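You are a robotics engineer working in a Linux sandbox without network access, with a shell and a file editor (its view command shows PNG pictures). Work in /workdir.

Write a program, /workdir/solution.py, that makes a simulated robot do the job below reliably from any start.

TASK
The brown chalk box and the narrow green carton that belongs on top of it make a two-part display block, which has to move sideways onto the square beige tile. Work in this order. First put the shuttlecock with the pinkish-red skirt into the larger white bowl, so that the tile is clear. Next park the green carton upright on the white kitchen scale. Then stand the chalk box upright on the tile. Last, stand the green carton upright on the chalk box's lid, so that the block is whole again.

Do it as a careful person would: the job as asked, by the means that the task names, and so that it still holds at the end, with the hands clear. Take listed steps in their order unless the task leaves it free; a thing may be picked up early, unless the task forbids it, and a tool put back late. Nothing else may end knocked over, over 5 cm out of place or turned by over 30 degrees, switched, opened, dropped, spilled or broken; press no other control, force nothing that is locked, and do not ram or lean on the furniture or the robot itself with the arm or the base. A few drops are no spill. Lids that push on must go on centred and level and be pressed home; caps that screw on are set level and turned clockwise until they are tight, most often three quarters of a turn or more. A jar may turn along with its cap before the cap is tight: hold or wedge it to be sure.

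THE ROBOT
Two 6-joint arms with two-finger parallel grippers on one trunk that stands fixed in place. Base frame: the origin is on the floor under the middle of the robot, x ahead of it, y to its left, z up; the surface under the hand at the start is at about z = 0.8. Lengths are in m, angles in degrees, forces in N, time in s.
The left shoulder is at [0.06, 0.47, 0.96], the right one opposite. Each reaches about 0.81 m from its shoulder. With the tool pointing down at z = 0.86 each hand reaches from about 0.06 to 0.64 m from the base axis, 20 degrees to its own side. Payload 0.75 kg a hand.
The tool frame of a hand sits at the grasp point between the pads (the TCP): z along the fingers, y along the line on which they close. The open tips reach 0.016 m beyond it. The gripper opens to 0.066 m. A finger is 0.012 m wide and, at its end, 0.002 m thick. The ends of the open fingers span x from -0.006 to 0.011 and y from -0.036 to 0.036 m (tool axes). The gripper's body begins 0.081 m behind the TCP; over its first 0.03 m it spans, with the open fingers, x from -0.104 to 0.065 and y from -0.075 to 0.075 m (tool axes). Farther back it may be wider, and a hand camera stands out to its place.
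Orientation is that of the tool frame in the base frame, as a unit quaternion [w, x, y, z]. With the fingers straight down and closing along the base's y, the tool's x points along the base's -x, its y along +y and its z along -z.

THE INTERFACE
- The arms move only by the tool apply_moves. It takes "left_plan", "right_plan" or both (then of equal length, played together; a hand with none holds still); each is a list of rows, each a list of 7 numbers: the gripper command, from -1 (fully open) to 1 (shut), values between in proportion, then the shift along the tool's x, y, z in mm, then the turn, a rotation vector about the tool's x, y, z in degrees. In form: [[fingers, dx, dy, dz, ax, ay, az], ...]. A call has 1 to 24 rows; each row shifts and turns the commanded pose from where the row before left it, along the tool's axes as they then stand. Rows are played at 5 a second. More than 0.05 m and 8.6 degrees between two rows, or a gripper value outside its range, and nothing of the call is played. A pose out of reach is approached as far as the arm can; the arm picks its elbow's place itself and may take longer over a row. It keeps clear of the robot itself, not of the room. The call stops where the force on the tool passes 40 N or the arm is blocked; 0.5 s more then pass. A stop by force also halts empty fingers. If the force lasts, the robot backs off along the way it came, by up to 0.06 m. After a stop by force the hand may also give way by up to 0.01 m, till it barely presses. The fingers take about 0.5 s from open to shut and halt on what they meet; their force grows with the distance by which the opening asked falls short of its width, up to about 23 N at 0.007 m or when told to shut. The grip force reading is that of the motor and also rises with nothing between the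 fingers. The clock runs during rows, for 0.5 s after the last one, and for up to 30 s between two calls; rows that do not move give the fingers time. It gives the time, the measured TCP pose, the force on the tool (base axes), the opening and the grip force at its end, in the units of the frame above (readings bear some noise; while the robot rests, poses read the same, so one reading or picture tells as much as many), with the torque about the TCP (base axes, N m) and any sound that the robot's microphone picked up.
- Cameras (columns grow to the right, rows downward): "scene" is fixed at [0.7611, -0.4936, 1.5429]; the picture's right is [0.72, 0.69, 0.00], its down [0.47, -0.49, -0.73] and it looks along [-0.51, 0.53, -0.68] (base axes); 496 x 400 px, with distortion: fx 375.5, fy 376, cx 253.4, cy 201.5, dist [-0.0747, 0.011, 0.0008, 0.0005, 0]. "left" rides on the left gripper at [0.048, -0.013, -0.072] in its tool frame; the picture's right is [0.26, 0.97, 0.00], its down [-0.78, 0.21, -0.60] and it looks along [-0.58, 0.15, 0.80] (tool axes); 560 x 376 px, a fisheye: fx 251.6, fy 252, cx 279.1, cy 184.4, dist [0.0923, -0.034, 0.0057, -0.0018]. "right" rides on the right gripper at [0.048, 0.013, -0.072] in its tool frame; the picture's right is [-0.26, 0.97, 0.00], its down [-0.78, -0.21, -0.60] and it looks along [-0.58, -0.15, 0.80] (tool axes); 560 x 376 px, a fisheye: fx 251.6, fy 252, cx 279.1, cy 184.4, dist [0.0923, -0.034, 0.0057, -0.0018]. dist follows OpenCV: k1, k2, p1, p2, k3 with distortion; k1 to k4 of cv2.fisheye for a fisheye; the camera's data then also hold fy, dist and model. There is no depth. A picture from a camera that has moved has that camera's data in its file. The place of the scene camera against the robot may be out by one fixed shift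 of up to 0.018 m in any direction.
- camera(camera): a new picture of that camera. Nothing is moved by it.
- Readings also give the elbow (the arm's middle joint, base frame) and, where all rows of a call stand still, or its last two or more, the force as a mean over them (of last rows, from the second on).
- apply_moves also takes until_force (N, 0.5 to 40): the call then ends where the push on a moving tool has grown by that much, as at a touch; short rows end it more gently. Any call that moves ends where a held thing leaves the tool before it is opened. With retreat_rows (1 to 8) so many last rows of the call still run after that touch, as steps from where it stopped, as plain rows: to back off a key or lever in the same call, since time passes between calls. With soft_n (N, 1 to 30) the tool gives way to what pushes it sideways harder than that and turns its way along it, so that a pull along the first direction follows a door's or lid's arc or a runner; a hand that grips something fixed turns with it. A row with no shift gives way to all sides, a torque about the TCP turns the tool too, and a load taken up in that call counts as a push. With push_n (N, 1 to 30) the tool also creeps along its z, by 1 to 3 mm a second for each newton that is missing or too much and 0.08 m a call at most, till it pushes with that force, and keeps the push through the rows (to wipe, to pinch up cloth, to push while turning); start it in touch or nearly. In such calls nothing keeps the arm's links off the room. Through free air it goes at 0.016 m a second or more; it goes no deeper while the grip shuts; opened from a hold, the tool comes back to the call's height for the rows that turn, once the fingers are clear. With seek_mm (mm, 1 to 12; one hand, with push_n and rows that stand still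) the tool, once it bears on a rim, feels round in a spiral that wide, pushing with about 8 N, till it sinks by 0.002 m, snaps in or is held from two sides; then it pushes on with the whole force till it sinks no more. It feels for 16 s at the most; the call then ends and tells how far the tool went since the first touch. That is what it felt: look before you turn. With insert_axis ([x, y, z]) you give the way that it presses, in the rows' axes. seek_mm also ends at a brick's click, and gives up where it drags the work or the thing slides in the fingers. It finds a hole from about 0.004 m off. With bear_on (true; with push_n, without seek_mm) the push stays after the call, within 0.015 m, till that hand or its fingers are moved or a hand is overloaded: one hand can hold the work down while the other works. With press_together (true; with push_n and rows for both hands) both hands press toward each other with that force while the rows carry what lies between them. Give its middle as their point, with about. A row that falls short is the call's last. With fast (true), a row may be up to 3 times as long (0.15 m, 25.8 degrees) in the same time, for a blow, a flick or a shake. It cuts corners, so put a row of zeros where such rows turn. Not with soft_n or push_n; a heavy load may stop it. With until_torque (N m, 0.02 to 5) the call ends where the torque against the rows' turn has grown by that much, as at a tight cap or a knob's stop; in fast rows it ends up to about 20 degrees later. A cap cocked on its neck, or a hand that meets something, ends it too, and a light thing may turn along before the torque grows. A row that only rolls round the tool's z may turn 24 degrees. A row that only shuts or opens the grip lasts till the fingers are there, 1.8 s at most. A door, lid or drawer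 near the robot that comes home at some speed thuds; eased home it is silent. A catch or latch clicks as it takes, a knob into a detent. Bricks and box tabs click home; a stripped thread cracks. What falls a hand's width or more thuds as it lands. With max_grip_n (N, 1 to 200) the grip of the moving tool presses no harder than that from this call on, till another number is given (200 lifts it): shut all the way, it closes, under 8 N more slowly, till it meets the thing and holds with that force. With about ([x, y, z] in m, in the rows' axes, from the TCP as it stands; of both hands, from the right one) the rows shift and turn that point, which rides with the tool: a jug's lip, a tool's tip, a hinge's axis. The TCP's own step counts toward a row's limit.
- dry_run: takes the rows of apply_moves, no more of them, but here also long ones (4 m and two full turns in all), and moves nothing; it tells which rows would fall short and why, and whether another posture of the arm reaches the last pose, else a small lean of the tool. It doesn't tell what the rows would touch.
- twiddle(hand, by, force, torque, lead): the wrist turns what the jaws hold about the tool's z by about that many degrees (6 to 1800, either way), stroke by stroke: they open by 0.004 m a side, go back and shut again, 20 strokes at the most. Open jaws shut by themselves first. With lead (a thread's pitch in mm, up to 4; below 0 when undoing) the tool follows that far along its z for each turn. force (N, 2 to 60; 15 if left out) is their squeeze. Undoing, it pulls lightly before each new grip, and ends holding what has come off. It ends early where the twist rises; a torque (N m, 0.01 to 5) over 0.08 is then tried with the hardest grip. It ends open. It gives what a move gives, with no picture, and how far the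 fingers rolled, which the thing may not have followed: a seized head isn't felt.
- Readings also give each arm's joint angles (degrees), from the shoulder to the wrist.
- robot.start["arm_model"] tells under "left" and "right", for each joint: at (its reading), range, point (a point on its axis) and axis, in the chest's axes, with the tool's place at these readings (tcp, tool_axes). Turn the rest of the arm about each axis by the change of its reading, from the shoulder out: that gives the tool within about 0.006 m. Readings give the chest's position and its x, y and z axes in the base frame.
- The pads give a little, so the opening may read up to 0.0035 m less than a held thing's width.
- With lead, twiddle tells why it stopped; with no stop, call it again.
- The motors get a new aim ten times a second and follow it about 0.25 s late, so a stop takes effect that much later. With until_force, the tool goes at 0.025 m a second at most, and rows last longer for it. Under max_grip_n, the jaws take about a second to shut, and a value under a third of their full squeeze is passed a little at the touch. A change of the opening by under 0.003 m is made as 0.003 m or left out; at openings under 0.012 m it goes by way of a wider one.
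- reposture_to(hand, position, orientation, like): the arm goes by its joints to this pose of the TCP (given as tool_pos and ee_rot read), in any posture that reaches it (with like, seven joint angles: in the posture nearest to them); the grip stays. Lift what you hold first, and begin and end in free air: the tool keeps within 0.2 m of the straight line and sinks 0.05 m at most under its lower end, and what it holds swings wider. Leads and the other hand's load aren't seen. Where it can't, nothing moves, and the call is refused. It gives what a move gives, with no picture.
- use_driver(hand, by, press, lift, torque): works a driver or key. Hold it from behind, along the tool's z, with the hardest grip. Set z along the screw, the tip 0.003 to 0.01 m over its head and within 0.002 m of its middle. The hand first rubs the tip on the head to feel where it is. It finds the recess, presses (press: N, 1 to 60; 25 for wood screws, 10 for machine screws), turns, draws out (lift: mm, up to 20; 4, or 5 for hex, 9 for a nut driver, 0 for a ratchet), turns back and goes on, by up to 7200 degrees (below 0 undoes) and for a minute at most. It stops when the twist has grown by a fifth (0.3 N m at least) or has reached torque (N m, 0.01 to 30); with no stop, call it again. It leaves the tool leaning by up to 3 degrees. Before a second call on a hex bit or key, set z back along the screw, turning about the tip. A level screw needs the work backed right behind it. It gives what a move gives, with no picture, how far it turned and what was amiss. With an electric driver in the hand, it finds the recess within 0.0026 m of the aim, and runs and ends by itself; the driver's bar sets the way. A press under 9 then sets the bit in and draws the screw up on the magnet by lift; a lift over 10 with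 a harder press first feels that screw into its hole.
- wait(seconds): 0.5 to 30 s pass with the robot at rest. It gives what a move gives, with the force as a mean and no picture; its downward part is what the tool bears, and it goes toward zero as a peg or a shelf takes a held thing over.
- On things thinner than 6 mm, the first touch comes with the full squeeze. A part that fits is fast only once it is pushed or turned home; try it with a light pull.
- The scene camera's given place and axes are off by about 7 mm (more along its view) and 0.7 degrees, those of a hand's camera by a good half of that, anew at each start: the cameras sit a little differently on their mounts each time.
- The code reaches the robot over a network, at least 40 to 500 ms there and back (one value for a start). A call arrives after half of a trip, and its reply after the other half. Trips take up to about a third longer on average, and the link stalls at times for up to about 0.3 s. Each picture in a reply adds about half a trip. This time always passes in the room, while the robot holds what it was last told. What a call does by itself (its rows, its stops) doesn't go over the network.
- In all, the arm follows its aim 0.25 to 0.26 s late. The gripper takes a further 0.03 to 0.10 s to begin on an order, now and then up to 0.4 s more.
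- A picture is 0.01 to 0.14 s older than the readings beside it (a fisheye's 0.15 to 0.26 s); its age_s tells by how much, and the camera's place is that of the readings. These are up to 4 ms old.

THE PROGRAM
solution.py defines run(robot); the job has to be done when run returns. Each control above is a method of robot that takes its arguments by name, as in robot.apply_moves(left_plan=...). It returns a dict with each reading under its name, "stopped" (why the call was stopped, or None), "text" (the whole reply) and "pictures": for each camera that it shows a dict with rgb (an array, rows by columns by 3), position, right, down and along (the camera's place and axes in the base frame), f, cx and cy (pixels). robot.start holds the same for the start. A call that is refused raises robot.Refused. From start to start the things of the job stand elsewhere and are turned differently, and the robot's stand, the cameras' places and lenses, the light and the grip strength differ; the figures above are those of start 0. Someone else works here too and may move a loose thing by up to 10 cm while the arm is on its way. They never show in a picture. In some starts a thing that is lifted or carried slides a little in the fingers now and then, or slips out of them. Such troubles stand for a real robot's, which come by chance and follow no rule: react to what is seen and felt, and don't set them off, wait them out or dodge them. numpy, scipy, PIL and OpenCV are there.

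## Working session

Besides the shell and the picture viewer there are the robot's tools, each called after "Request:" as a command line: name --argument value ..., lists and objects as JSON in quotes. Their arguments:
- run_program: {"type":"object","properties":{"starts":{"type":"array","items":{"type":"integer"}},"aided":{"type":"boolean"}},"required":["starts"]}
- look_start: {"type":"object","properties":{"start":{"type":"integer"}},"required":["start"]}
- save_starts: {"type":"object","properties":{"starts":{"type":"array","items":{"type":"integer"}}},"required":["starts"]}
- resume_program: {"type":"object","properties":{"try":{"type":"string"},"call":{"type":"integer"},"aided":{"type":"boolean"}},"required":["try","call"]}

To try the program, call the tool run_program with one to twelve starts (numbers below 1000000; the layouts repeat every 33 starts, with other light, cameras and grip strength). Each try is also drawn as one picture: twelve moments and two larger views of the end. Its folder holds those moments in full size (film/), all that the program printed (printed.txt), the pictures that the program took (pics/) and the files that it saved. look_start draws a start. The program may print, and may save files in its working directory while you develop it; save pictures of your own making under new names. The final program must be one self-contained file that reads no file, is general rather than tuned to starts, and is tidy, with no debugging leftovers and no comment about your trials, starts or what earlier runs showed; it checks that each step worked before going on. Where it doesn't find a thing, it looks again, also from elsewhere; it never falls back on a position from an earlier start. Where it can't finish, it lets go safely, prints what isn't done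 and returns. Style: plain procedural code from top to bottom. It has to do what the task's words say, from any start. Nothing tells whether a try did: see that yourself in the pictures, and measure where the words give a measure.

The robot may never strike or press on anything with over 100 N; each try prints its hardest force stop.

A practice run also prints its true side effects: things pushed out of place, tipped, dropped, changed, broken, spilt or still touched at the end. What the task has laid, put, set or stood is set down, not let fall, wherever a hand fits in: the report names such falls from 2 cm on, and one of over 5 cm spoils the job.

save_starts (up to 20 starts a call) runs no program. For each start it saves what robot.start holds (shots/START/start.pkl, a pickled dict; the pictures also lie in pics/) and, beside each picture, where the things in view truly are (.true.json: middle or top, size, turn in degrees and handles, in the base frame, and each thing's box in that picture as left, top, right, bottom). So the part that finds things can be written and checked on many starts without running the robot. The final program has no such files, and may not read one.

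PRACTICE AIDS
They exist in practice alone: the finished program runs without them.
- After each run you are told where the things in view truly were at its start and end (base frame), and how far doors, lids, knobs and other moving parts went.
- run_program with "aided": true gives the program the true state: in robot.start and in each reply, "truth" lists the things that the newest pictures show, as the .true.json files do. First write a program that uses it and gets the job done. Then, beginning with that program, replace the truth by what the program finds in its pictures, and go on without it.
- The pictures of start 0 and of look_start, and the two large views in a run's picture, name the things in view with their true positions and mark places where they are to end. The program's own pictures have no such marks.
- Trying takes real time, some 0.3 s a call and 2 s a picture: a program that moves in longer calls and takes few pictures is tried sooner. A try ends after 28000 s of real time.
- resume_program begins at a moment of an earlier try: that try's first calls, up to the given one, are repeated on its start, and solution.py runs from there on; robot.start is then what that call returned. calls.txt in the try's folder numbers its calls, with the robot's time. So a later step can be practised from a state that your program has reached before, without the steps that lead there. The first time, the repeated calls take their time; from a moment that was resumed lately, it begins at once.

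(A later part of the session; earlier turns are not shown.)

```bash
cd /workdir && cat build.sh && wc -l vision.py job.py debug_tail.py && cat vision.py
```

```text
#!/bin/bash
cd /workdir
cat vision.py job.py > core.py
if [ "$1" = final ]; then cp core.py solution.py; else cat core.py debug_tail.py > solution.py; fi
python3 -c "import solution" && wc -l solution.py
  355 vision.py
  444 job.py
   59 debug_tail.py
  858 total
import cv2
import numpy as np
from scipy.spatial.transform import Rotation

UP = np.array([0.0, 0.0, 1.0])
TABLE_Z = 0.8
TILE_Z = TABLE_Z + 0.012
SCALE_Z = TABLE_Z + 0.018
BOX_HEIGHT = 0.118
OPENING = 0.066
SHOULDERS = {"left": [0.06, 0.47, 0.96], "right": [0.06, -0.47, 0.96]}
WRIST, EASY_REACH, FULL_REACH = 0.2, 0.56, 0.585
GRIP_FORCE = 15
ATTEMPTS = 4
# Tool position, heading, tilt and the middle of the table area that is searched from there.
VIEWPOINTS = {
    "left": [([0.18, 0.24, 1.2], -15, 15, [0.40, 0.22]), ([0.24, 0.10, 1.17], -25, 15, [0.40, 0.03]),
             ([0.26, 0.42, 1.15], -25, 15, [0.42, 0.33])],
    "right": [([0.20, -0.18, 1.17], 15, 15, [0.38, -0.17]), ([0.26, -0.06, 1.12], 20, 10, [0.38, 0.0]),
              ([0.28, -0.36, 1.12], 25, 10, [0.40, -0.30])],
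}
# Height of the grip above the base and depth below the top; play: sideways error allowed before the fingers go down;
# stations: places to look from, as distance behind the grip and height above the top.
GRASPS = {
    "shuttlecock": {"height": 0.023, "depth": 0.012, "widths": (0.02, 0.04), "play": 0.008, "period": 180,
                    "stations": [(0.03, 0.115), (0.005, 0.045)]},
    "carton": {"height": 0.097, "depth": 0.04, "widths": (0.033, 0.05), "play": 0.005, "period": 90,
               "stations": [(0.10, 0.07), (0.04, 0.05), (0.015, 0.033)]},
    "box": {"height": 0.093, "depth": 0.025, "widths": (0.053, 0.063), "play": 0.0013, "period": 180,
            "stations": [(0.09, 0.095), (0.0, 0.07), (0.0, 0.047), (0.0, 0.028)]},
}
CAMERA_ON_HAND = {"left": [0.048, -0.013, -0.0725], "right": [0.048, 0.013, -0.0725]}
# Outline of one open finger in tool axes: outer edge, tip, inner edge.
FINGER = np.array([[13.0, 45.9, -8.0], [8.0, 35.4, 16.8], [8.0, 33.0, 16.8],
                   [-1.7, 33.0, 16.8], [-15.0, 36.7, -20.0]]) / 1000

# Log(red / green) and log(blue / green) of each material, less those of the table.
COLOURS = {"table": (0.02, -0.01), "brown": (0.08, -0.23), "green": (-0.19, -0.13),
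           "white": (-0.15, 0.12), "mint": (-0.28, 0.07), "orange": (0.15, -0.7), "red": (0.7, 0.25)}


def turn(vector):
    return Rotation.from_rotvec(vector).as_matrix()


def unit(v):
    return v / (np.linalg.norm(v, axis=-1, keepdims=True) + 1e-12)


def rectangle(length, width, radius=0.0):
    angles = np.radians([0, 30, 60, 90] if radius else [45])
    points = []
    for k, (sx, sy) in enumerate([(1, 1), (-1, 1), (-1, -1), (1, -1)]):
        for a in angles + k * np.pi / 2:
            points.append([sx * (length / 2 - radius) + radius * np.cos(a),
                           sy * (width / 2 - radius) + radius * np.sin(a), 0.0])
    return np.array(points)


def solid(outline, profile, rotation=np.eye(3), shift=(0, 0, 0)):
    """Samples of a solid made of rings: the outline, scaled, at each (height, scale) of the profile.

    edges holds point, direction and both face normals; faces holds point and normal times area.
    """
    profile = [(profile[0][0], 1e-3)] + profile + [(profile[-1][0], 1e-3)]
    rings = np.array([outline * scale + height * UP for height, scale in profile])
    following = np.roll(rings, -1, 1)
    normals = unit(np.cross(following[1:] - rings[:-1], rings[1:] - following[:-1]))
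    edges, faces = [], []
    for k, i in np.ndindex(normals.shape[:2]):
        a, b, c, d, normal = rings[k, i], following[k, i], rings[k + 1, i], following[k + 1, i], normals[k, i]
        for start, end, other in [(a, c, normals[k, i - 1]), (a, b, normals[max(k - 1, 0), i])]:
            if normal @ other < 0.999:
                count = max(1, round(np.linalg.norm(end - start) / 0.004))
                edges += [(start + (end - start) * (j + 0.5) / count, unit(end - start), normal, other)
                          for j in range(count)]
        m, n = (int(np.ceil(np.linalg.norm(e) / 0.05)) for e in (b + d - a - c, c + d - a - b))
        for s, t in (np.array(list(np.ndindex(2 * m, n))) + 0.5) / [2 * m, n]:
            p, q = a + (b - a) * s, c + (d - c) * s
            area = np.linalg.norm(np.cross((b - a) * (1 - t) + (d - c) * t, q - p)) / (2 * m * n)
            faces.append((p + (q - p) * t, normal * area))
    edges, faces = np.array(edges) @ rotation.T, np.array(faces) @ rotation.T
    edges[:, 0] += shift
    faces[:, 0] += shift
    return {"edges": edges, "faces": faces, "creases": len(outline) == 4}


def block(length, width, height, radius=0.0):
    return dict(solid(rectangle(length, width, radius), [(0, 1), (height, 1)]), size=(length, width, height))


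def circle(count):
    angles = np.arange(count) * 2 * np.pi / count
    return np.stack([np.cos(angles), np.sin(angles), 0 * angles], 1)


# Each origin is the middle of the base; the shuttlecock's lies under its cork, with x towards the tip.
# colours: its own; hiders: those of things that may be in front of it; period: of its symmetry; least: fit accepted.
SHAPES = {
    "box": dict(block(0.130, 0.060, 0.118), colours=["brown"], hiders=["green", "orange"], period=180, least=0.6),
    "carton": dict(block(0.046, 0.040, 0.137), colours=["green", "orange"], hiders=[], period=180, least=0.6),
    "tile": dict(block(0.120, 0.120, 0.012), colours=["table", "white"], hiders=["red", "brown"], period=90, least=0.9),
    "scale": dict(block(0.220, 0.170, 0.018, 0.018), colours=["white"], hiders=["brown", "green"], period=180, least=0.6),
    "bowl": dict(solid(circle(24), [(0, 0.034), (0.015, 0.051), (0.04, 0.066), (0.068, 0.075)]),
                 colours=["white"], hiders=["red"], period=1, least=0.6),
    "shuttlecock": dict(solid(circle(16), [(-0.069, 0.0265), (-0.0105, 0.013), (-0.01, 0.0165), (0.009, 0.0165),
                                           (0.017, 0.0143), (0.023, 0.008), (0.025, 0.002)],
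                              turn([0, np.radians(95), 0]), (0, 0, 0.0175)),
                        colours=["red"], hiders=[], period=360, least=0.7),
}


def pixels(picture, points):
    """Fisheye projection of points given in the camera's axes."""
    x, y, z = np.moveaxis(points, -1, 0)
    radius = np.hypot(x, y) + 1e-9
    angle = np.arctan2(radius, z)
    k1, k2, k3, k4 = (float(k) for k in picture["dist"])
    a2 = angle * angle
    scale = angle * (1 + a2 * (k1 + a2 * (k2 + a2 * (k3 + a2 * k4)))) / radius
    scale = np.where(angle < 1.3, scale, 10 / radius)
    return np.stack([picture["f"] * x * scale + picture["cx"], picture["fy"] * y * scale + picture["cy"]], -1)


def sample(image, at):
    """Image values at sub-pixel places, zero outside."""
    at = np.asarray(at, np.float32)
    values = cv2.remap(image, at.reshape(len(at), -1, 2), None, cv2.INTER_LINEAR)
    return values.reshape(at.shape[:-1] + image.shape[2:])


def chroma(logs):
    return np.dstack([logs[..., 0] - logs[..., 1], logs[..., 2] - logs[..., 1]])


def table_colour(picture):
    smooth = cv2.GaussianBlur(picture["rgb"].astype(np.float32), (0, 0), 1.0)
    tint = chroma(np.log(smooth + 15))
    beige = ((smooth[..., 0] > 120) & (smooth[..., 0] < 248) & (np.abs(tint[..., 0] - 0.2) < 0.16)
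             & (np.abs(tint[..., 1] + 0.16) < 0.16))
    return np.median(tint[beige], 0)


def materials(rgb, table):
    """Per-pixel share of each material, allowing for channels that are over-exposed."""
    logs = np.log(cv2.GaussianBlur(rgb.astype(np.float32), (0, 0), 0.8) + 15)
    tint, full = chroma(logs), np.float32(np.log(268))
    weights = {}
    for name, colour in COLOURS.items():
        u, v = np.float32(table + colour)
        green = logs[..., 2] - v
        expected = chroma(np.minimum(np.dstack([green + u, green, logs[..., 2]]), full))
        spread = {"red": 0.16, "orange": 0.08}.get(name, 0.045)
        weights[name] = (1 + (((tint - expected) / spread) ** 2).sum(2) / 4) ** -3
    light = logs.max(2)
    weights["white"] *= 2 * np.clip((light - np.log(125)) / 0.4, 0, 1)
    lit = np.clip((light - np.log(50)) / 0.3, 0, 1)
    return {name: w * lit for name, w in weights.items()}


def finger_mask(picture, axes, place, gap):
    """One where neither the hand's own fingers nor the lens rim are in the way."""
    rows, columns = np.indices(picture["rgb"].shape[:2])
    free = (np.hypot(columns - picture["cx"], rows - picture["cy"]) < 280).astype(np.uint8)
    root = [FINGER[1] + 3.0 * (FINGER[0] - FINGER[1]), [-0.02, 0.09, -0.05], FINGER[3] + 2.3 * (FINGER[4] - FINGER[3])]
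    ring = np.vstack([FINGER[3:0:-1], root]) - [0, (OPENING - gap) / 2, 0]
    ring = np.concatenate([np.linspace(a, b, 12) for a, b in zip(ring, np.roll(ring, -1, 0))])
    for side in (1, -1):
        cv2.fillPoly(free, [np.int32(pixels(picture, (ring * [1, side, 1] - place) @ axes))], 0)
    return cv2.erode(free, np.ones((5, 5), np.uint8), borderValue=0).astype(np.float32)


def make_view(picture, tcp, tool, gap, mount, table):
    """A hand picture with all that the fits need. mount: the camera's axes and place on the hand."""
    axes, place = mount
    smooth = cv2.GaussianBlur(picture["rgb"].astype(np.float32), (0, 0), 0.6)
    roots = np.sqrt(smooth + 10)
    contrast = np.dstack([roots.mean(2), 3 * (roots[..., 0] - roots[..., 1]), 3 * (roots[..., 2] - roots[..., 1])])
    return {"picture": picture, "tcp": tcp, "axes": tool @ axes, "offset": tool @ place, "contrast": contrast,
            "share": materials(picture["rgb"], table), "free": finger_mask(picture, axes, place, gap)}


def camera_pose(view, lean):
    return lean @ view["axes"], view["tcp"] + lean @ view["offset"]


def without(view, lean, name, pose):
    """The view with the part that a thing hides left out."""
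    axes, eye = camera_pose(view, lean)
    at = pixels(view["picture"], (SHAPES[name]["edges"][:, 0] @ pose["R"].T + pose["p"] - eye) @ axes)
    hull, free = cv2.convexHull(np.int32(at)), view["free"].copy()
    cv2.fillPoly(free, [hull], 0)
    cv2.polylines(free, [hull], True, 0, 7)
    return dict(view, free=free)


def aspect(view, name):
    """The view with evidence for one thing: towards 1 on its colours, -1 on others, 0 where it may be hidden."""
    shape = SHAPES[name]
    own, hiders, rest = (np.max([view["share"][c] for c in names] + [0 * view["free"]], 0) for names in
                         (shape["colours"], shape["hiders"], set(COLOURS) - {*shape["colours"], *shape["hiders"]}))
    rest += 0.004
    seen = (own - rest) / (own + rest + np.maximum(hiders - np.maximum(own, rest), 0))
    if name == "shuttlecock":
        seen = cv2.morphologyEx(seen, cv2.MORPH_CLOSE, cv2.getStructuringElement(cv2.MORPH_ELLIPSE, (13, 13)))
    return dict(view, name=name, seen=seen * view["free"])


def find_mount(picture, axes, place):
    """The camera's true place on the hand, from the outline of the open fingers."""
    bright = cv2.GaussianBlur(picture["rgb"].max(2).astype(np.float32), (0, 0), 0.7)
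    points, ahead, outward = [], [], []
    for side in (1, -1):
        corners = FINGER * [1, side, 1]
        for i, steps in [(0, np.linspace(0.1, 0.85, 12)), (2, np.linspace(0.25, 0.75, 6)), (3, np.linspace(0.05, 0.7, 12))]:
            points += [corners[i] + s * (corners[i + 1] - corners[i]) for s in steps]
            ahead += [0.001 * side * unit(corners[i + 1] - corners[i])] * len(steps)
    points, ahead = np.array(points), np.array(ahead)
    at = pixels(picture, (points - place) @ axes)
    normals = unit(pixels(picture, (points + ahead - place) @ axes) - at)[:, ::-1] * [-1, 1]

    def steps_at(places, width):
        at = pixels(picture, (points - places[:, None]) @ axes)
        return np.sqrt(np.clip(sample(bright, at + width * normals) - sample(bright, at - width * normals), 0, None))

    grid = np.stack(np.meshgrid(*[np.arange(-6, 7)] * 3), -1).reshape(-1, 3)
    for spacing, width in [(0.002, 4.0), (0.0005, 1.5), (0.00012, 0.7)]:
        places = place + spacing * grid
        steps = steps_at(places, width)
        place = places[steps.sum(1).argmax()]
    return place, float((steps_at(place[None], 2.0) > 5).mean())


def edge_field(view, blur):
    """Sharp edges as doubled-angle vectors of their normals, spread over blur pixels."""
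    smooth = cv2.GaussianBlur(view["contrast"], (0, 0), 0.9)
    smooth -= cv2.GaussianBlur(smooth, (0, 0), 4.0)
    gx, gy = (cv2.Sobel(smooth, cv2.CV_32F, dx, 1 - dx) / 8 for dx in (1, 0))
    field = np.dstack([(gx * gx - gy * gy).sum(2), 2 * (gx * gy).sum(2)])
    power = np.linalg.norm(field, axis=2)
    field *= (view["free"] / (cv2.dilate(power, np.ones((9, 9), np.uint8)) + 0.012))[..., None]
    field = cv2.GaussianBlur(field, (0, 0), blur) * blur
    return field / np.maximum(np.linalg.norm(field, axis=2, keepdims=True), 1)


def coverage(view, lean, places, rotation):
    """For each place: the mean evidence within the thing's outline there, and the share of it in view."""
    axes, eye = camera_pose(view, lean)
    points, normals = np.float32(np.moveaxis(SHAPES[view["name"]]["faces"] @ rotation.T @ axes, 1, 0))
    rays = np.float32((places - eye) @ axes)[:, None] + points
    areas = np.maximum(-np.einsum("pij,ij->pi", rays, normals), 0) / np.einsum("pij,pij->pi", rays, rays) ** 1.5
    areas /= areas.sum(1, keepdims=True) + 1e-9
    at = pixels(view["picture"], rays)
    return (areas * sample(view["seen"], at)).sum(1), (areas * sample(view["free"], at)).sum(1)


def outline_score(view, lean, field, places, rotation):
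    """For each place: how well the picture's edges follow the thing's outline there."""
    axes, eye = camera_pose(view, lean)
    edges = SHAPES[view["name"]]["edges"]
    points, along, first, second = np.float32(np.moveaxis(edges[::len(edges) // 110 + 1] @ rotation.T @ axes, 1, 0))
    rays = np.float32((places - eye) @ axes)[:, None] + points
    outline = np.einsum("pij,ij->pi", rays, first) * np.einsum("pij,ij->pi", rays, second) < 0
    place, edge = np.nonzero(outline)
    at = pixels(view["picture"], rays[outline])
    tx, ty = unit(pixels(view["picture"], rays[outline] + 0.002 * along[edge]) - at).T
    found = sample(field, np.resize(at, (len(at) // 1000 + 1, 1000, 2))).reshape(-1, 2)[:len(at)]
    scores = found[:, 0] * (ty * ty - tx * tx) - found[:, 1] * 2 * tx * ty
    return np.bincount(place, scores, len(places)) / (outline.sum(1) + 1)


def match_edges(view, lean, place, rotation, reach):
    """Seek the picture's edges within reach pixels of the thing's visible edges."""
    axes, eye = camera_pose(view, lean)
    shape = SHAPES[view["name"]]
    points, along, first, second = np.moveaxis(shape["edges"] @ rotation.T, 1, 0)
    points = points + place
    facing = np.array([(unit(eye - points) * n).sum(1) for n in (first, second)])
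    outline = (facing.max(0) > 0) & (facing.min(0) < 0.04)
    keep = outline | ((facing.min(0) > 0.15) & shape["creases"])
    at = pixels(view["picture"], (points - eye) @ axes)
    keep &= sample(view["free"], at[None])[0] > 0.99
    if keep.sum() < 5:
        return None
    points, along, at, outline, away = points[keep], along[keep], at[keep], outline[keep], (first + second)[keep]
    slopes = np.stack([pixels(view["picture"], (points + 1e-5 * e - eye) @ axes) - at for e in np.eye(3)], 2) / 1e-5
    tangents = unit(np.einsum("nij,nj->ni", slopes, along))
    normals = tangents[:, ::-1] * [1, -1]
    normals *= np.sign(np.einsum("ni,nij,nj->n", normals, slopes, away))[:, None]
    offsets = np.arange(-reach - 3, reach + 3.1, 0.5)
    lines = at[:, None] + normals[:, None] * offsets[:, None]
    profile = np.mean([sample(view["contrast"], lines + s * tangents[:, None]) for s in (-2, 0, 2)], 0)
    inside, free = sample(view["seen"], lines), sample(view["free"], lines)
    step = np.linalg.norm(profile[:, 8:-4] - profile[:, 4:-8], axis=2) * (np.minimum(free[:, :-12], free[:, 12:]) > 0.99)
    by_colour = outline[:, None] & ("table" not in shape["colours"])
    strength = np.sqrt(step) * np.where(by_colour, np.clip((inside[:, :-12] - inside[:, 12:]) / 2, 0.15, 1), 0.6)
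    offsets = offsets[6:-6]
    peak = np.zeros(step.shape, bool)
    peak[:, 1:-1] = (step[:, 1:-1] >= step[:, :-2]) & (step[:, 1:-1] > step[:, 2:]) & (step[:, 1:-1] > 0.15)
    best = np.argmax(strength * peak * np.exp(-0.5 * (offsets / reach) ** 2), 1).clip(1, len(offsets) - 2)
    rows = np.arange(len(best))
    before, top, after = (step[rows, best + k] for k in (-1, 0, 1))
    miss = offsets[best] + 0.25 * (before - after) / np.minimum(before - 2 * top + after, -1e-6) * peak[rows, best]
    trust = np.minimum(strength[rows, best] / 0.6, 1) * peak[rows, best]
    return points, np.einsum("ni,nij->nj", normals, slopes), miss, trust


def refine(view, lean, lean_slack, pose):
    """Fit a pose and the hand's lean to the picture's edges.

    A pose has a place p and axes R. It keeps upright and near the base height z, less strictly if it is held.
    """
    place, axes, fitted, edges = pose["p"], pose["R"], lean, 0.0
    lift, tilt = (0.025, 0.1) if pose.get("held") else (0.005, 0.002)
    stiffness = np.array([np.radians(lean_slack)] * 3 + [0.03, 0.03, lift, tilt, tilt, 0.3]) ** -2
    for reach in (12, 12, 8, 8, 5, 5, 3, 3, 2):
        found = match_edges(view, fitted, place, axes, reach)
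        if found is None:
            break
        points, slopes, miss, trust = found
        rates = np.hstack([-np.cross(points - view["tcp"], slopes), slopes, np.cross(points - place, slopes)])
        weights = trust / (1 + (2.5 * miss / reach) ** 2) / max(1.5, reach / 2) ** 2
        drift = [*Rotation.from_matrix(fitted @ lean.T).as_rotvec(), 0, 0, place[2] - pose["z"], *np.cross(UP, axes[:, 2])]
        change = np.linalg.solve(rates.T @ (rates * weights[:, None]) + np.diag(stiffness),
                                 rates.T @ (weights * miss) - stiffness * drift)
        fitted, place, axes = turn(change[:3]) @ fitted, place + change[3:6], turn(change[6:]) @ axes
        edges = float(np.mean(trust * (np.abs(miss) < 1.3)))
    fill, shown = (float(value[0]) for value in coverage(view, fitted, place[None], axes))
    match = (edges + 0.4 * fill / (shown + 1e-6)) * min(shown / 0.35, 1)
    return dict(pose, p=place, R=axes, lean=fitted, match=match, shown=shown, edges=edges, fill=fill / (shown + 1e-6))


def search(view, lean, lean_slack, guess, radius):
    """The best fit of a thing within radius of a guess. A fit next to the guess is preferred."""
    shape = SHAPES[view["name"]]
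    steps = np.arange(-radius, radius + 1e-6, 0.01)
    places = guess["p"] + np.array([[x, y, 0] for x in steps for y in steps if np.hypot(x, y) < radius + 0.005])
    middle = guess["p"] + UP * shape["faces"][:, 0, 2].mean()
    field = edge_field(view, min(1.5 / np.linalg.norm(middle - camera_pose(view, lean)[1]), 10.0))
    soft = dict(view, seen=cv2.GaussianBlur(view["seen"], (0, 0), 2.0))
    rotations = [turn(UP * np.radians(yaw)) for yaw in range(0, shape["period"], 10)]
    scores = np.array([coverage(soft, lean, places, r)[0] + outline_score(view, lean, field, places, r) for r in rotations])

    def merit(pose):
        return pose["match"] + 0.5 * pose["shown"] + 0.1 * (np.linalg.norm(pose["p"] - guess["p"]) < 0.025)

    fits = [refine(view, lean, lean_slack, guess)]
    for _ in range(10):
        k, i = np.unravel_index(scores.argmax(), scores.shape)
        fits.append(refine(view, lean, lean_slack, dict(guess, p=places[i], R=rotations[k])))
        scores[np.ix_(np.arange(k - 1, k + 2) % len(scores), np.linalg.norm(places - places[i], axis=1) < 0.016)] = -9
    best = max(fits, key=merit)
    for yaw in (-12, 0, 12, 90):
        fits.append(refine(view, best["lean"], lean_slack, dict(best, R=turn(UP * np.radians(yaw)) @ best["R"])))
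    return max(fits, key=merit)
```

```bash
cd /workdir && cat job.py
```

```text
def tool_axes(heading, tilt):
    """Fingers down, leaning by tilt towards heading and closing across it."""
    return Rotation.from_euler("ZY", [heading, 180 - tilt], degrees=True).as_matrix()


def direction(heading):
    return np.array([np.cos(np.radians(heading)), np.sin(np.radians(heading)), 0.0])


def bearing(vector):
    return np.degrees(np.arctan2(vector[1], vector[0]))


def nearest(angle, wish, period):
    """The angle, give or take whole periods, that is nearest to wish."""
    return wish + (angle - wish + period / 2) % period - period / 2


def flat(vector):
    return np.linalg.norm(vector[:2])


def upright(place, heading=0.0):
    return {"p": np.array(place, float), "R": turn(UP * np.radians(heading)), "z": place[2]}


def picture_axes(picture):
    return Rotation.from_matrix(np.array([picture["right"], picture["down"], picture["along"]], float).T).as_matrix()


def read(arm, name):
    return np.array(arm["reply"][arm["side"] + "_" + name], float)


def tcp(arm):
    return read(arm, "tool_pos")


def read_axes(arm):
    return Rotation.from_quat(np.roll(read(arm, "ee_rot"), -1)).as_matrix()


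def outward(arm, place):
    return bearing(place - arm["shoulder"])


def holding(arm):
    return arm["load"] is not None and read(arm, "finger_gap") > 0.015


def held_pose(arm):
    tool = arm["lean"] @ read_axes(arm)
    base = tcp(arm) + tool @ arm["load"]["p"]
    return {"p": base, "R": tool @ arm["load"]["R"], "z": base[2], "held": True}


def make_arm(robot, side, known):
    """All that is kept about one arm.

    aim: the commanded axes; lean: how the hand truly leans from its readings; known: the last pose of each thing.
    """
    arm = {"robot": robot, "side": side, "known": known, "reply": robot.start, "shoulder": np.array(SHOULDERS[side]),
           "grip": -1.0, "lean": np.eye(3), "load": None}
    picture = robot.start["pictures"][side]
    arm["aim"] = read_axes(arm)
    axes = arm["aim"].T @ picture_axes(picture)
    arm["given place"] = (picture["position"] - tcp(arm)) @ arm["aim"]
    arm["mount"] = axes, find_mount(picture, axes, np.array(CAMERA_ON_HAND[side]))[0]
    arm["table"] = table_colour(picture)
    return arm


def move(arm, shift, rotation=None, step=0.025, rest=0):
    """Shift the commanded pose along the base's axes and turn it to rotation."""
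    start = arm["aim"]
    arm["aim"] = start if rotation is None else rotation
    swing = Rotation.from_matrix(start.T @ arm["aim"]).as_rotvec()
    count = int(np.ceil(max(1, np.linalg.norm(shift) / step, np.degrees(np.linalg.norm(swing)) / 6)))
    rows = [[*(1000 * shift @ start @ turn(swing * i / count) / count), *np.degrees(swing / count)] for i in range(count)]
    rows = [[float(v) for v in [arm["grip"], *row]] for row in rows + [[0] * 6] * rest]
    for i in range(0, len(rows), 24):
        arm["reply"] = arm["robot"].apply_moves(**{arm["side"] + "_plan": rows[i:i + 24]}, max_grip_n=GRIP_FORCE)
        if arm["reply"]["stopped"]:
            break
    if arm["reply"]["stopped"] or Rotation.from_matrix(arm["aim"].T @ read_axes(arm)).magnitude() > 0.15:
        arm["aim"] = read_axes(arm)
        raise RuntimeError(arm["reply"]["stopped"] or "the arm has fallen short")


def stretch(arm, position, rotation):
    return np.linalg.norm(position - WRIST * rotation[:, 2] - arm["shoulder"])


def least_tilt(arm, floor, goals):
    """The least tilt from floor on with which the arm easily reaches each (position, heading), or else the best one."""
    def excess(tilt):
        return max(EASY_REACH, *(stretch(arm, position, tool_axes(heading, tilt)) for position, heading in goals))

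    return min(range(floor, 52, 2), key=lambda tilt: excess(tilt) + 0.0002 * tilt)


def go(arm, position, heading, tilt, step=0.025):
    """Move to a pose, or as near to it as the arm reaches, allowing for the hand's lean."""
    position, rotation = np.array(position, float), arm["lean"].T @ tool_axes(heading, tilt)
    while stretch(arm, position, rotation) > FULL_REACH and flat(position - arm["shoulder"]) > 0.2:
        position -= 0.002 * direction(outward(arm, position))
    now = nearest(bearing(arm["aim"][:, 1]) - 90, outward(arm, tcp(arm)), 360)
    then = nearest(heading, outward(arm, position), 360)
    if abs(then - now) > 130:
        move(arm, (position - tcp(arm)) / 2, tool_axes((now + then) / 2, tilt), step)
    move(arm, position - tcp(arm), rotation, step, rest=1)
    if np.linalg.norm(position - tcp(arm)) > 0.03:
        move(arm, position - tcp(arm), rest=1)


def rise(arm, height):
    """Go straight up until the tool is at least at this height."""
    for _ in range(3):
        if tcp(arm)[2] < height:
            move(arm, UP * (height + 0.012 - tcp(arm)[2]), step=0.015)


def look(arm):
    picture = arm["robot"].camera(camera=arm["side"])["pictures"][arm["side"]]
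    tool = picture_axes(picture) @ arm["mount"][0].T
    view = make_view(picture, picture["position"] - tool @ arm["given place"], tool, float(read(arm, "finger_gap")),
                     arm["mount"], arm["table"])
    arm["view"] = without(view, arm["lean"], arm["load"]["name"], held_pose(arm)) if holding(arm) else view
    return arm["view"]


def locate(view, lean, slack, guesses, radius):
    """The poses of those things, given from front to back, that are seen within radius of their guesses."""
    found = {}
    for name, guess in guesses.items():
        pose = search(aspect(view, name), lean, slack, guess, radius)
        if pose["match"] > SHAPES[name]["least"]:
            found[name], lean = pose, pose["lean"]
            view = without(view, lean, name, pose)
    return found, lean


def observe(arm, names, slack=2.0):
    """Whether all these things are seen around where they last were. slack: degrees that the lean may have changed."""
    found, arm["lean"] = locate(look(arm), arm["lean"], slack, {name: arm["known"][name] for name in names}, 0.12)
    for name in names:
        del arm["known"][name]
    arm["known"].update(found)
    return len(found) == len(names)


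def survey(arm, name, levels, attempt):
    """Unless its place is known, look for a thing on these levels from one viewpoint after another."""
    viewpoints = VIEWPOINTS[arm["side"]]
    for index in range(attempt, attempt + len(viewpoints)):
        if name in arm["known"]:
            return
        position, heading, tilt, middle = viewpoints[index % len(viewpoints)]
        if np.linalg.norm(position - tcp(arm)) > 0.03:
            rise(arm, 1.07)
            go(arm, position, heading, arm["load"]["tilt"] if holding(arm) else tilt)
            arm["view"] = None
        view = aspect(arm.get("view") or look(arm), name)
        fits = [search(view, arm["lean"], 2.5, upright([*middle, z]), 0.24) for z in levels]
        best = max(fits, key=lambda pose: pose["match"])
        if best["match"] > SHAPES[name]["least"]:
            arm["known"][name], arm["lean"] = best, best["lean"]
    if name not in arm["known"]:
        raise RuntimeError(f"the {name} is not to be seen")


def home_in(arm, name, side_angle, floor_tilt, goals):
    """Come down over a thing, looking at each station. Gives the point to grip, the heading and the tilt."""
    grasp, known = GRASPS[name], arm["known"]
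    stage, nudges, heading = 0, 0, None
    for _ in range(18):
        point = known[name]["p"] + UP * grasp["height"]
        if heading is None:
            heading = nearest(bearing(known[name]["R"][:, 0]), outward(arm, point) + side_angle, grasp["period"])
            tilt = least_tilt(arm, floor_tilt, [(point + UP * (grasp["depth"] + 0.035), heading), *goals])
        back, height = grasp["stations"][stage]
        station = point + UP * (grasp["depth"] + height) - back * direction(heading)
        if nudges:
            station[2] = max(station[2] - 0.003, tcp(arm)[2] - 0.002)
        go(arm, station, heading, tilt)
        before = known[name]
        if not observe(arm, [name], 2.0 if stage < 2 else 1.0):
            if stage == 0:
                raise RuntimeError(f"the {name} is not where it was")
            known[name], stage, nudges = before, 0, 0
            continue
        moved = known[name]["p"] + UP * grasp["height"] - point
        turned = nearest(bearing(known[name]["R"][:, 0]) - heading, 0, grasp["period"])
        point, heading = point + moved, heading + turned
        if flat(moved) > (0.012 if stage > 1 else 0.035) or abs(turned) > 15:
            stage, nudges, heading = 0, 0, None
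        elif stage < len(grasp["stations"]) - 1:
            stage += 1
        elif abs((point - tcp(arm)) @ direction(heading + 90)) < grasp["play"] and abs(turned) < 6:
            return point, heading - turned, tilt
        else:
            stage, nudges = (stage, nudges + 1) if nudges < 2 else (1, 0)
    raise RuntimeError(f"the hand does not settle over the {name}")


def take(arm, name, side_angle, floor_tilt, goals=()):
    """Grip a thing from above, with a tilt that also reaches the goals, and lift it."""
    point, heading, tilt = home_in(arm, name, side_angle, floor_tilt, goals)
    entry = point + UP * (GRASPS[name]["depth"] + 0.004)
    move(arm, entry - tcp(arm), step=0.006)
    if tcp(arm)[2] > entry[2] + 0.007 and read(arm, "wrist_force")[2] > 11:
        raise RuntimeError(f"a finger has met the top of the {name}")
    move(arm, point - tcp(arm), step=0.01)
    arm["grip"] = 1.0
    move(arm, 0 * UP, rest=2)
    gap, (least, most) = read(arm, "finger_gap"), GRASPS[name]["widths"]
    if not least < gap < most:
        raise RuntimeError(f"the fingers have missed the {name}")
    pose, tool = arm["known"][name], tool_axes(heading, tilt)
    lengthwise = nearest(heading, bearing(pose["R"][:, 0]), 180) + 90 * (name == "carton" and gap > 0.0412)
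    arm["load"] = {"name": name, "p": (pose["p"] - tcp(arm)) @ tool * [1, 0, 1], "heading": heading, "tilt": tilt,
                   "R": tool.T @ turn(UP * np.radians(lengthwise)), "from": pose["p"]}
    del arm["known"][name]
    rise(arm, tcp(arm)[2] + 0.04)


def carry(arm, base, heading):
    """Bring the base of the held thing to a place."""
    load = arm["load"]
    go(arm, base - tool_axes(heading, load["tilt"]) @ load["p"], heading, load["tilt"], step=0.02)
    if not holding(arm):
        raise RuntimeError(f"the {load['name']} has slipped out")


def lift_to(arm, level):
    rise(arm, tcp(arm)[2] + level - held_pose(arm)["p"][2])


def hover(arm, name, spot, heading, aside, heights):
    """Bring the held thing over spot(pose) of another thing, looking at that first from the side, then from above."""
    known = arm["known"]
    for shift in [aside + UP * heights[0]] + [UP * heights[1]] * 3:
        goal = spot(known[name]) + shift
        carry(arm, goal, heading)
        if not observe(arm, [name]):
            raise RuntimeError(f"the {name} is not where it was")
        if flat(spot(known[name]) - held_pose(arm)["p"]) < 0.018:
            return spot(known[name])
    raise RuntimeError(f"the hand does not settle over the {name}")


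def let_go(arm, opening=-1.0):
    """Open the fingers and draw them back out."""
    name, pose = arm["load"]["name"], held_pose(arm)
    arm["known"][name] = upright(pose["p"], bearing(pose["R"][:, 0]))
    arm["grip"], arm["load"] = opening, None
    move(arm, 0 * UP, rest=2)
    move(arm, -(GRASPS[name]["depth"] + 0.06) * arm["aim"][:, 2], step=0.012)
    arm["grip"] = -1.0


def set_down(arm, shift):
    """Lower the held thing by about shift, in the end step by step until it bears, and let go of it."""
    level = tcp(arm)[2] + shift[2]
    move(arm, shift + UP * min(0.009, -shift[2] - 0.004), step=0.006)
    free = read(arm, "wrist_force")[2]
    for _ in range(12):
        move(arm, -0.004 * UP)
        push = read(arm, "wrist_force")[2]
        if push > 18 or push > max(free + 6, 9) and tcp(arm)[2] < level + 0.01:
            break
    else:
        raise RuntimeError(f"the {arm['load']['name']} finds nothing to stand on")
    move(arm, 0.003 * UP)
    let_go(arm)


def watch(right, left, name, levels, attempt):
    """Put the right hand where it sees a thing from the side that faces away from the left arm."""
    for _ in range(4):
        survey(right, name, levels, attempt)
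        place = right["known"][name]["p"]
        heading = outward(left, place) + 168 - 12 * (attempt % 2)
        position = place * [1, 1, 0] - 0.22 * direction(heading) + 1.07 * UP
        if flat(position - tcp(right)) > 0.035:
            rise(right, 1.0)
            go(right, position, heading, 30)
        if observe(right, [name]) and flat(right["known"][name]["p"] - place) < 0.06:
            return
    raise RuntimeError(f"the {name} is not to be seen")


def stand_on(right, left, support, height, aligned):
    """Stand what the left hand holds on the middle of another thing, guided by the right hand's camera."""
    known, name = left["known"], left["load"]["name"]
    goal = known[support]["p"] + UP * (height + 0.06)
    heading = outward(left, goal)
    if aligned:
        heading = nearest(bearing(known[support]["R"][:, 0]), heading, 90)
    lift_to(left, goal[2] - 0.02)
    for _ in range(7):
        carry(left, goal, heading)
        known[name] = held_pose(left)
        if not observe(right, [name, support], 0.4):
            raise RuntimeError(f"the {name} is not seen over the {support}")
        thing = known.pop(name)
        shift = known[support]["p"] + UP * height - thing["p"]
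        slant = np.cross(UP, thing["R"][:, 2])
        twist = nearest(bearing(known[support]["R"][:, 0]) - bearing(thing["R"][:, 0]), 0, 90) * aligned
        if flat(shift) < 0.008 and -shift[2] > 0.012 and np.linalg.norm(slant) < 0.1 and abs(twist) < 8:
            break
        if abs(twist) > 4:
            heading += twist
        if np.linalg.norm(slant) > 0.07:
            left["lean"] = turn(slant) @ left["lean"]
        goal = held_pose(left)["p"] + shift + UP * (0.035 if flat(shift) < 0.02 else 0.05)
    else:
        raise RuntimeError(f"the {name} does not settle over the {support}")
    tilt = left["load"]["tilt"]
    set_down(left, shift)
    go(left, tcp(left) - 0.08 * direction(heading) + 0.03 * UP, heading, tilt)
    known[name] = upright(known[support]["p"] + UP * height, bearing(thing["R"][:, 0]))
    if not observe(right, [name, support], 0.4) or flat(known[name]["p"] - known[support]["p"]) > 0.02:
        raise RuntimeError(f"the {name} does not stand on the {support}")


def put_shuttlecock_in_bowl(right, left, attempt):
    known = right["known"]
    survey(right, "bowl", [TABLE_Z], attempt)
    if not holding(right):
        survey(right, "shuttlecock", [TILE_Z], attempt)
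        known.setdefault("tile", upright([*known["shuttlecock"]["p"][:2], TABLE_Z]))
        take(right, "shuttlecock", 0, 10)
    heading = right["load"]["heading"]
    to_cork = 0.024 * held_pose(right)["R"][:, 0]
    lift_to(right, TABLE_Z + 0.1)
    aside = 0.08 * direction(bearing(tcp(right) - known["bowl"]["p"]))
    middle = hover(right, "bowl", lambda bowl: bowl["p"] + to_cork, heading, aside, (0.14, 0.1))
    carry(right, middle + 0.05 * UP, heading)
    carry(right, middle + 0.019 * UP, heading)
    let_go(right, -0.4)
    del known["shuttlecock"]
    go(right, known["bowl"]["p"] + 0.17 * UP - 0.02 * direction(heading), heading, 10)
    if not observe(right, ["bowl"]):
        raise RuntimeError("the bowl is not where it was")
    axes, eye = camera_pose(right["view"], right["lean"])
    inside = known["bowl"]["p"] + 0.03 * UP + np.concatenate([circle(16) * r for r in (0.008, 0.02, 0.032, 0.044)])
    red = sample(aspect(right["view"], "shuttlecock")["seen"], pixels(right["view"]["picture"], (inside - eye) @ axes)[None])
    if np.mean(red > 0) < 0.15:
        raise RuntimeError("the shuttlecock is not in the bowl")


def pan(scale):
    """The middle of the scale's pan, which lies beyond its display."""
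    return scale["p"] + 0.018 * scale["R"][:, 0] * np.sign(scale["R"][0, 0]) + UP * (SCALE_Z - TABLE_Z)


def park_carton_on_scale(right, left, attempt):
    known = left["known"]
    survey(left, "scale", [TABLE_Z], attempt)
    if not holding(left):
        if attempt == 0:
            survey(left, "box", [TABLE_Z], attempt)
            known["carton"] = upright([*known["box"]["p"][:2], TABLE_Z + BOX_HEIGHT], bearing(known["box"]["R"][:, 0]))
        survey(left, "carton", [TABLE_Z + BOX_HEIGHT, SCALE_Z, TABLE_Z], attempt)
        take(left, "carton", 0, 22)
    heading, tilt = outward(left, pan(known["scale"])) - 45, left["load"]["tilt"]
    aside = -0.08 * direction(heading)
    lift_to(left, TABLE_Z + BOX_HEIGHT + 0.03)
    carry(left, pan(known["scale"]) + aside + UP * (held_pose(left)["p"][2] - SCALE_Z), heading)
    middle = hover(left, "scale", pan, heading, aside, (0.07, 0.04))
    left["long side"] = nearest(bearing(held_pose(left)["R"][:, 0]) - outward(left, middle), 0, 180)
    set_down(left, middle - held_pose(left)["p"])
    go(left, middle - 0.09 * direction(heading) + 0.2 * UP, heading, tilt)
    if not observe(left, ["carton", "scale"]) or flat(known["carton"]["p"] - pan(known["scale"])) > 0.035:
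        raise RuntimeError("the carton does not stand on the scale")


def stand_box_on_tile(right, left, attempt):
    known = left["known"]
    watch(right, left, "tile", [TABLE_Z], attempt)
    if not holding(left):
        survey(left, "box", [TABLE_Z, TILE_Z], attempt)
        rise(left, 1.01)
        goal = known["tile"]["p"] + UP * 0.18
        take(left, "box", 0, 22, [(goal, outward(left, goal))])
    stand_on(right, left, "tile", TILE_Z - TABLE_Z, False)


def stand_carton_on_box(right, left, attempt):
    known = left["known"]
    watch(right, left, "box", [TILE_Z], attempt)
    if not holding(left):
        survey(left, "carton", [SCALE_Z, TILE_Z + BOX_HEIGHT, TABLE_Z], attempt)
        rise(left, max(1.01, known["carton"]["p"][2] + 0.17))
        goal = known["box"]["p"] + UP * (BOX_HEIGHT + 0.15)
        take(left, "carton", left["long side"], 26, [(goal, outward(left, goal))])
    stand_on(right, left, "box", BOX_HEIGHT, True)


def back_off(arm):
    """After a mishap: open empty fingers and draw back."""
    if not holding(arm):
        arm["grip"], arm["load"] = -1.0, None
        move(arm, 0 * UP)
    move(arm, 0.03 * UP - 0.04 * arm["aim"][:, 2], step=0.012)
    arm["view"] = None


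def put_back(arm):
    """Set down what is still held where it was taken."""
    if holding(arm):
        place = arm["load"]["from"]
        carry(arm, np.array([*place[:2], max(held_pose(arm)["p"][2], place[2] + 0.04)]), arm["load"]["heading"])
        set_down(arm, place - held_pose(arm)["p"])


def tried(robot, action, *arguments):
    try:
        action(*arguments)
    except (RuntimeError, robot.Refused) as trouble:
        print(f"{action.__name__.replace('_', ' ')}: {trouble}")
        return False
    return True


def run(robot):
    known = {}
    right, left = (make_arm(robot, side, known) for side in ("right", "left"))
    tried(robot, go, left, *VIEWPOINTS["left"][0][:3])
    steps = [put_shuttlecock_in_bowl, park_carton_on_scale, stand_box_on_tile, stand_carton_on_box]
    for index, step in enumerate(steps):
        arm = left if index else right
        for attempt in range(ATTEMPTS):
            if tried(robot, step, right, left, attempt):
                break
            tried(robot, back_off, arm)
        else:
            tried(robot, put_back, arm)
            print("Not done:", ", ".join(step.__name__.replace("_", " ") for step in steps[index:]))
            return
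    print("Done.")
```

```bash
cd /workdir && cat debug_tail.py && cat vl.py && cat rp.py
```

```text
# ---- DEBUG (not part of the final program) ----
import pickle as _pickle, copy as _copy, traceback as _tb
np.set_printoptions(precision=1, suppress=True, linewidth=200)
_LOG, _T, _CTX = [], {}, {"step": ""}
_NM = {"box": "chalk box", "carton": "gel carton", "tile": "swatch tile", "scale": "kitchen scale", "bowl": "mixing bowl", "shuttlecock": "pink shuttlecock"}
def _note(r):
    for t in r.get("truth") or []:
        if "centre" in t and "yaw" in t:
            old = _T.get(t["name"])
            if old is not None and t["name"] in _NM.values() and np.linalg.norm(np.subtract(old["centre"], t["centre"])) > 0.0025:
                _CTX["true"] = _CTX.get("true", "") + " {%s %s %.0f/%d}" % (t["name"].split()[-1][:6], (np.array(t["centre"]) * 1e3).round().astype(int), t["yaw"], t["tilt"])
                if np.linalg.norm(np.subtract(old["centre"], t["centre"])) > 0.015 and _CTX.get("load") != t["name"]: print("JUMP", t["name"], old["centre"], old["yaw"], "->", t["centre"], t["yaw"], "tilt", t["tilt"])
            _T[t["name"]] = t
def _base(n):
    o = _T.get(_NM[n])
    if o is None: return None
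    if n == "shuttlecock":
        return np.array(o["centre"]) + 0.022 * direction(o["yaw"] + 103) - 0.019 * UP, o["yaw"] + 103
    return np.array([*o["centre"][:2], o["foot_top_z"][0]]), o["yaw"] + (90 if n == "scale" else 0)
def _show(n, pose):
    b = _base(n)
    err = "" if b is None else "err %s yaw %.1f" % ((pose["p"] - b[0]) * 1e3, nearest(bearing(pose["R"][:, 0]) - b[1], 0, SHAPES[n]["period"]))
    return "%s %s %.0f tilt %.1f e %.2f f %.2f sh %.2f m %.2f %s" % (n, pose["p"] * 1e3, bearing(pose["R"][:, 0]), np.degrees(np.arccos(min(1, pose["R"][2, 2]))), pose["edges"], pose["fill"], pose["shown"], pose["match"], err)
_move, _look, _observe, _survey, _run = move, look, observe, survey, run
def move(arm, shift, *a, **k):
    _CTX["load"] = arm["load"] and _NM[arm["load"]["name"]]
    try: _move(arm, shift, *a, **k)
    finally:
        e = Rotation.from_matrix(read_axes(arm) @ arm["aim"].T).as_rotvec(degrees=True)
        print("  mv", arm["side"][0], "#%d" % _CTX["n"], arm["reply"]["t"], shift * 1e3, "->", read(arm, "tool_pos") * 1e3, "rot", e, "F", read(arm, "wrist_force"), "gap %.1f" % (1e3 * read(arm, "finger_gap")), "J", np.delete(read(arm, "joint angles"), 2).round().astype(int), arm["reply"]["stopped"] or "", _CTX.pop("true", ""))
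def look(arm):
    v = _look(arm)
    _LOG.append({"side": arm["side"], "n": _CTX["n"], "picture": v["picture"], "tcp": v["tcp"], "tool": v["axes"] @ arm["mount"][0].T, "gap": float(read(arm, "finger_gap")), "mount": arm["mount"], "table": arm["table"], "lean": arm["lean"], "known": _copy.deepcopy(arm["known"]), "T": dict(_T), "load": (arm["load"]["name"], held_pose(arm)) if holding(arm) else None, "caller": [f.name for f in _tb.extract_stack()[-6:-1]]})
    return v
def observe(arm, names, slack=2.0):
    ok = _observe(arm, names, slack)
    found = {n: arm["known"][n] for n in names if n in arm["known"]}
    _LOG[-1].update(names=names, found=_copy.deepcopy(found), lean_after=arm["lean"], slack=slack)
    print("OBS", len(_LOG) - 1, arm["side"][0], "lean", Rotation.from_matrix(arm["lean"]).as_rotvec(degrees=True)[:2], " || ".join(_show(n, found[n]) if n in found else n + " MISSING" for n in names))
    return ok
def survey(arm, name, *a, **k):
    if name in arm["known"]: return
    _survey(arm, name, *a, **k)
    _LOG.append(dict([e for e in _LOG if e["side"] == arm["side"]][-1], names=[name], found={name: arm["known"][name]}, lean_after=arm["lean"], survey=True))
    print("SURVEY", len(_LOG) - 1, arm["side"][0], "lean", Rotation.from_matrix(arm["lean"]).as_rotvec(degrees=True)[:2], _show(name, arm["known"][name]))
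class _Proxy:
    def __init__(self, robot): self._r = robot; self.start = robot.start; self.Refused = robot.Refused; _CTX["n"] = 0; _note(robot.start)
    def __getattr__(self, name):
        def call(**k):
            r = getattr(self._r, name)(**k); _CTX["n"] += 1; _note(r)
            extra = [l for l in r.get("text", "").split("\n") if l and not l.startswith(("t:", "left_", "right_", "chest", "truth"))]
            if extra and name != "camera": print("   TEXT", " | ".join(extra)[:300])
            return r
        return call
def run(robot):
    try: _run(_Proxy(robot))
    finally: _pickle.dump(_LOG, open("log.pkl", "wb"))
"""vl.py run idx,idx,... [cols] [scale]: draw logged looks with fits"""
from dbg import *
import sys, core as C
def load(run): return pickle.load(open(f'/workdir/runs/{run}/log.pkl','rb'))
def view(e): return C.make_view(e['picture'],e['tcp'],e['tool'],e['gap'],e['mount'],e['table'])
if __name__=='__main__':
    ims=[]; cols=int(sys.argv[1]); k=float(sys.argv[2])
    for spec in sys.argv[3:]:
        run,idx=spec.split(':'); L=load(run)
        for i in idx.split(','):
            e=L[int(i)]; v=view(e); im=canvas(v,k)
            for n,p in e.get('found',{}).items(): draw(im,v,e['lean_after'],n,p,k)
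            cv2.putText(im,f'{run[-7:]}:{i}',(5,im.shape[0]-8),0,0.5,(0,255,255),1); ims.append(im)
    cv2.imwrite('v/a.png',tile(ims,cols))
"""rp.py run[:idx,...] ... replay locate on logged looks"""
from vl import *
import os
def yawerr(n,p,y): return wrap(yaw(p['R'])-y,C.SHAPES[n]['period'])
def tbase(T,n):
    b,y=base(T,n)
    return (b,y+13) if n=='shuttlecock' else (b,y)
ORDER=['carton','shuttlecock','box','bowl','scale','tile']
def replay(e):
    v=view(e)
    if e.get('load'): v=C.without(v,e['lean'],*e['load'])
    names=sorted(e['names'],key=ORDER.index)
    if e.get('survey'):
        n=names[0]; g={n:{'p':np.array([*e.get('middle',(.40,.22) if e['side']=='left' else (.38,-.17)),e['found'][n]['z']]),'R':np.eye(3),'z':e['found'][n]['z']}}
        return v,names,C.locate(v,e['lean'],2.5,g,.24)
    g={n:dict(e['known'][n],held=e['known'][n].get('held') or e['known'][n].get('tilt_slack',0)>1) for n in names}
    return v,names,C.locate(v,e['lean'],e.get('slack',2.5),g,.12)
if __name__=='__main__':
    ims=[]
    only=os.environ.get('ONLY')
    for n in C.SHAPES: C.SHAPES[n]['least']=0.2 if os.environ.get('ALL') else C.SHAPES[n]['least']
    for spec in sys.argv[1:]:
        run,_,idx=spec.partition(':'); L=load(run)
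        for i in ([int(i) for i in idx.split(',')] if idx else range(len(L))):
            e=L[i]
            if 'names' not in e or (only and only not in e['names']): continue
            t0=time.time(); v,names,(found,lean)=replay(e); im=canvas(v)
            for n in names:
                if n not in found: print(run[-7:],i,e['side'][0],n,'MISSING'); continue
                p=found[n]; b,y=tbase(e['T'],n); draw(im,v,lean,n,p)
                print(run[-7:],i,e['side'][0],'%6s'%n[:6],(p['p']-b)*1e3,'yaw %.1f'%yawerr(n,p,y),'tilt %.0f'%np.degrees(np.arccos(min(1,p['R'][2,2]))),'lean',rv(lean)[:2],'e %.2f f %.2f sh %.2f m %.2f t %.1f'%(p['edges'],p['fill'],p['shown'],p['match'],time.time()-t0))
            cv2.putText(im,f'{run[-7:]}:{i}',(5,366),0,0.5,(0,255,255),1); ims.append(im)
    if len(ims)<=12: cv2.imwrite('v/a.png',tile(ims,min(3,len(ims))))
```

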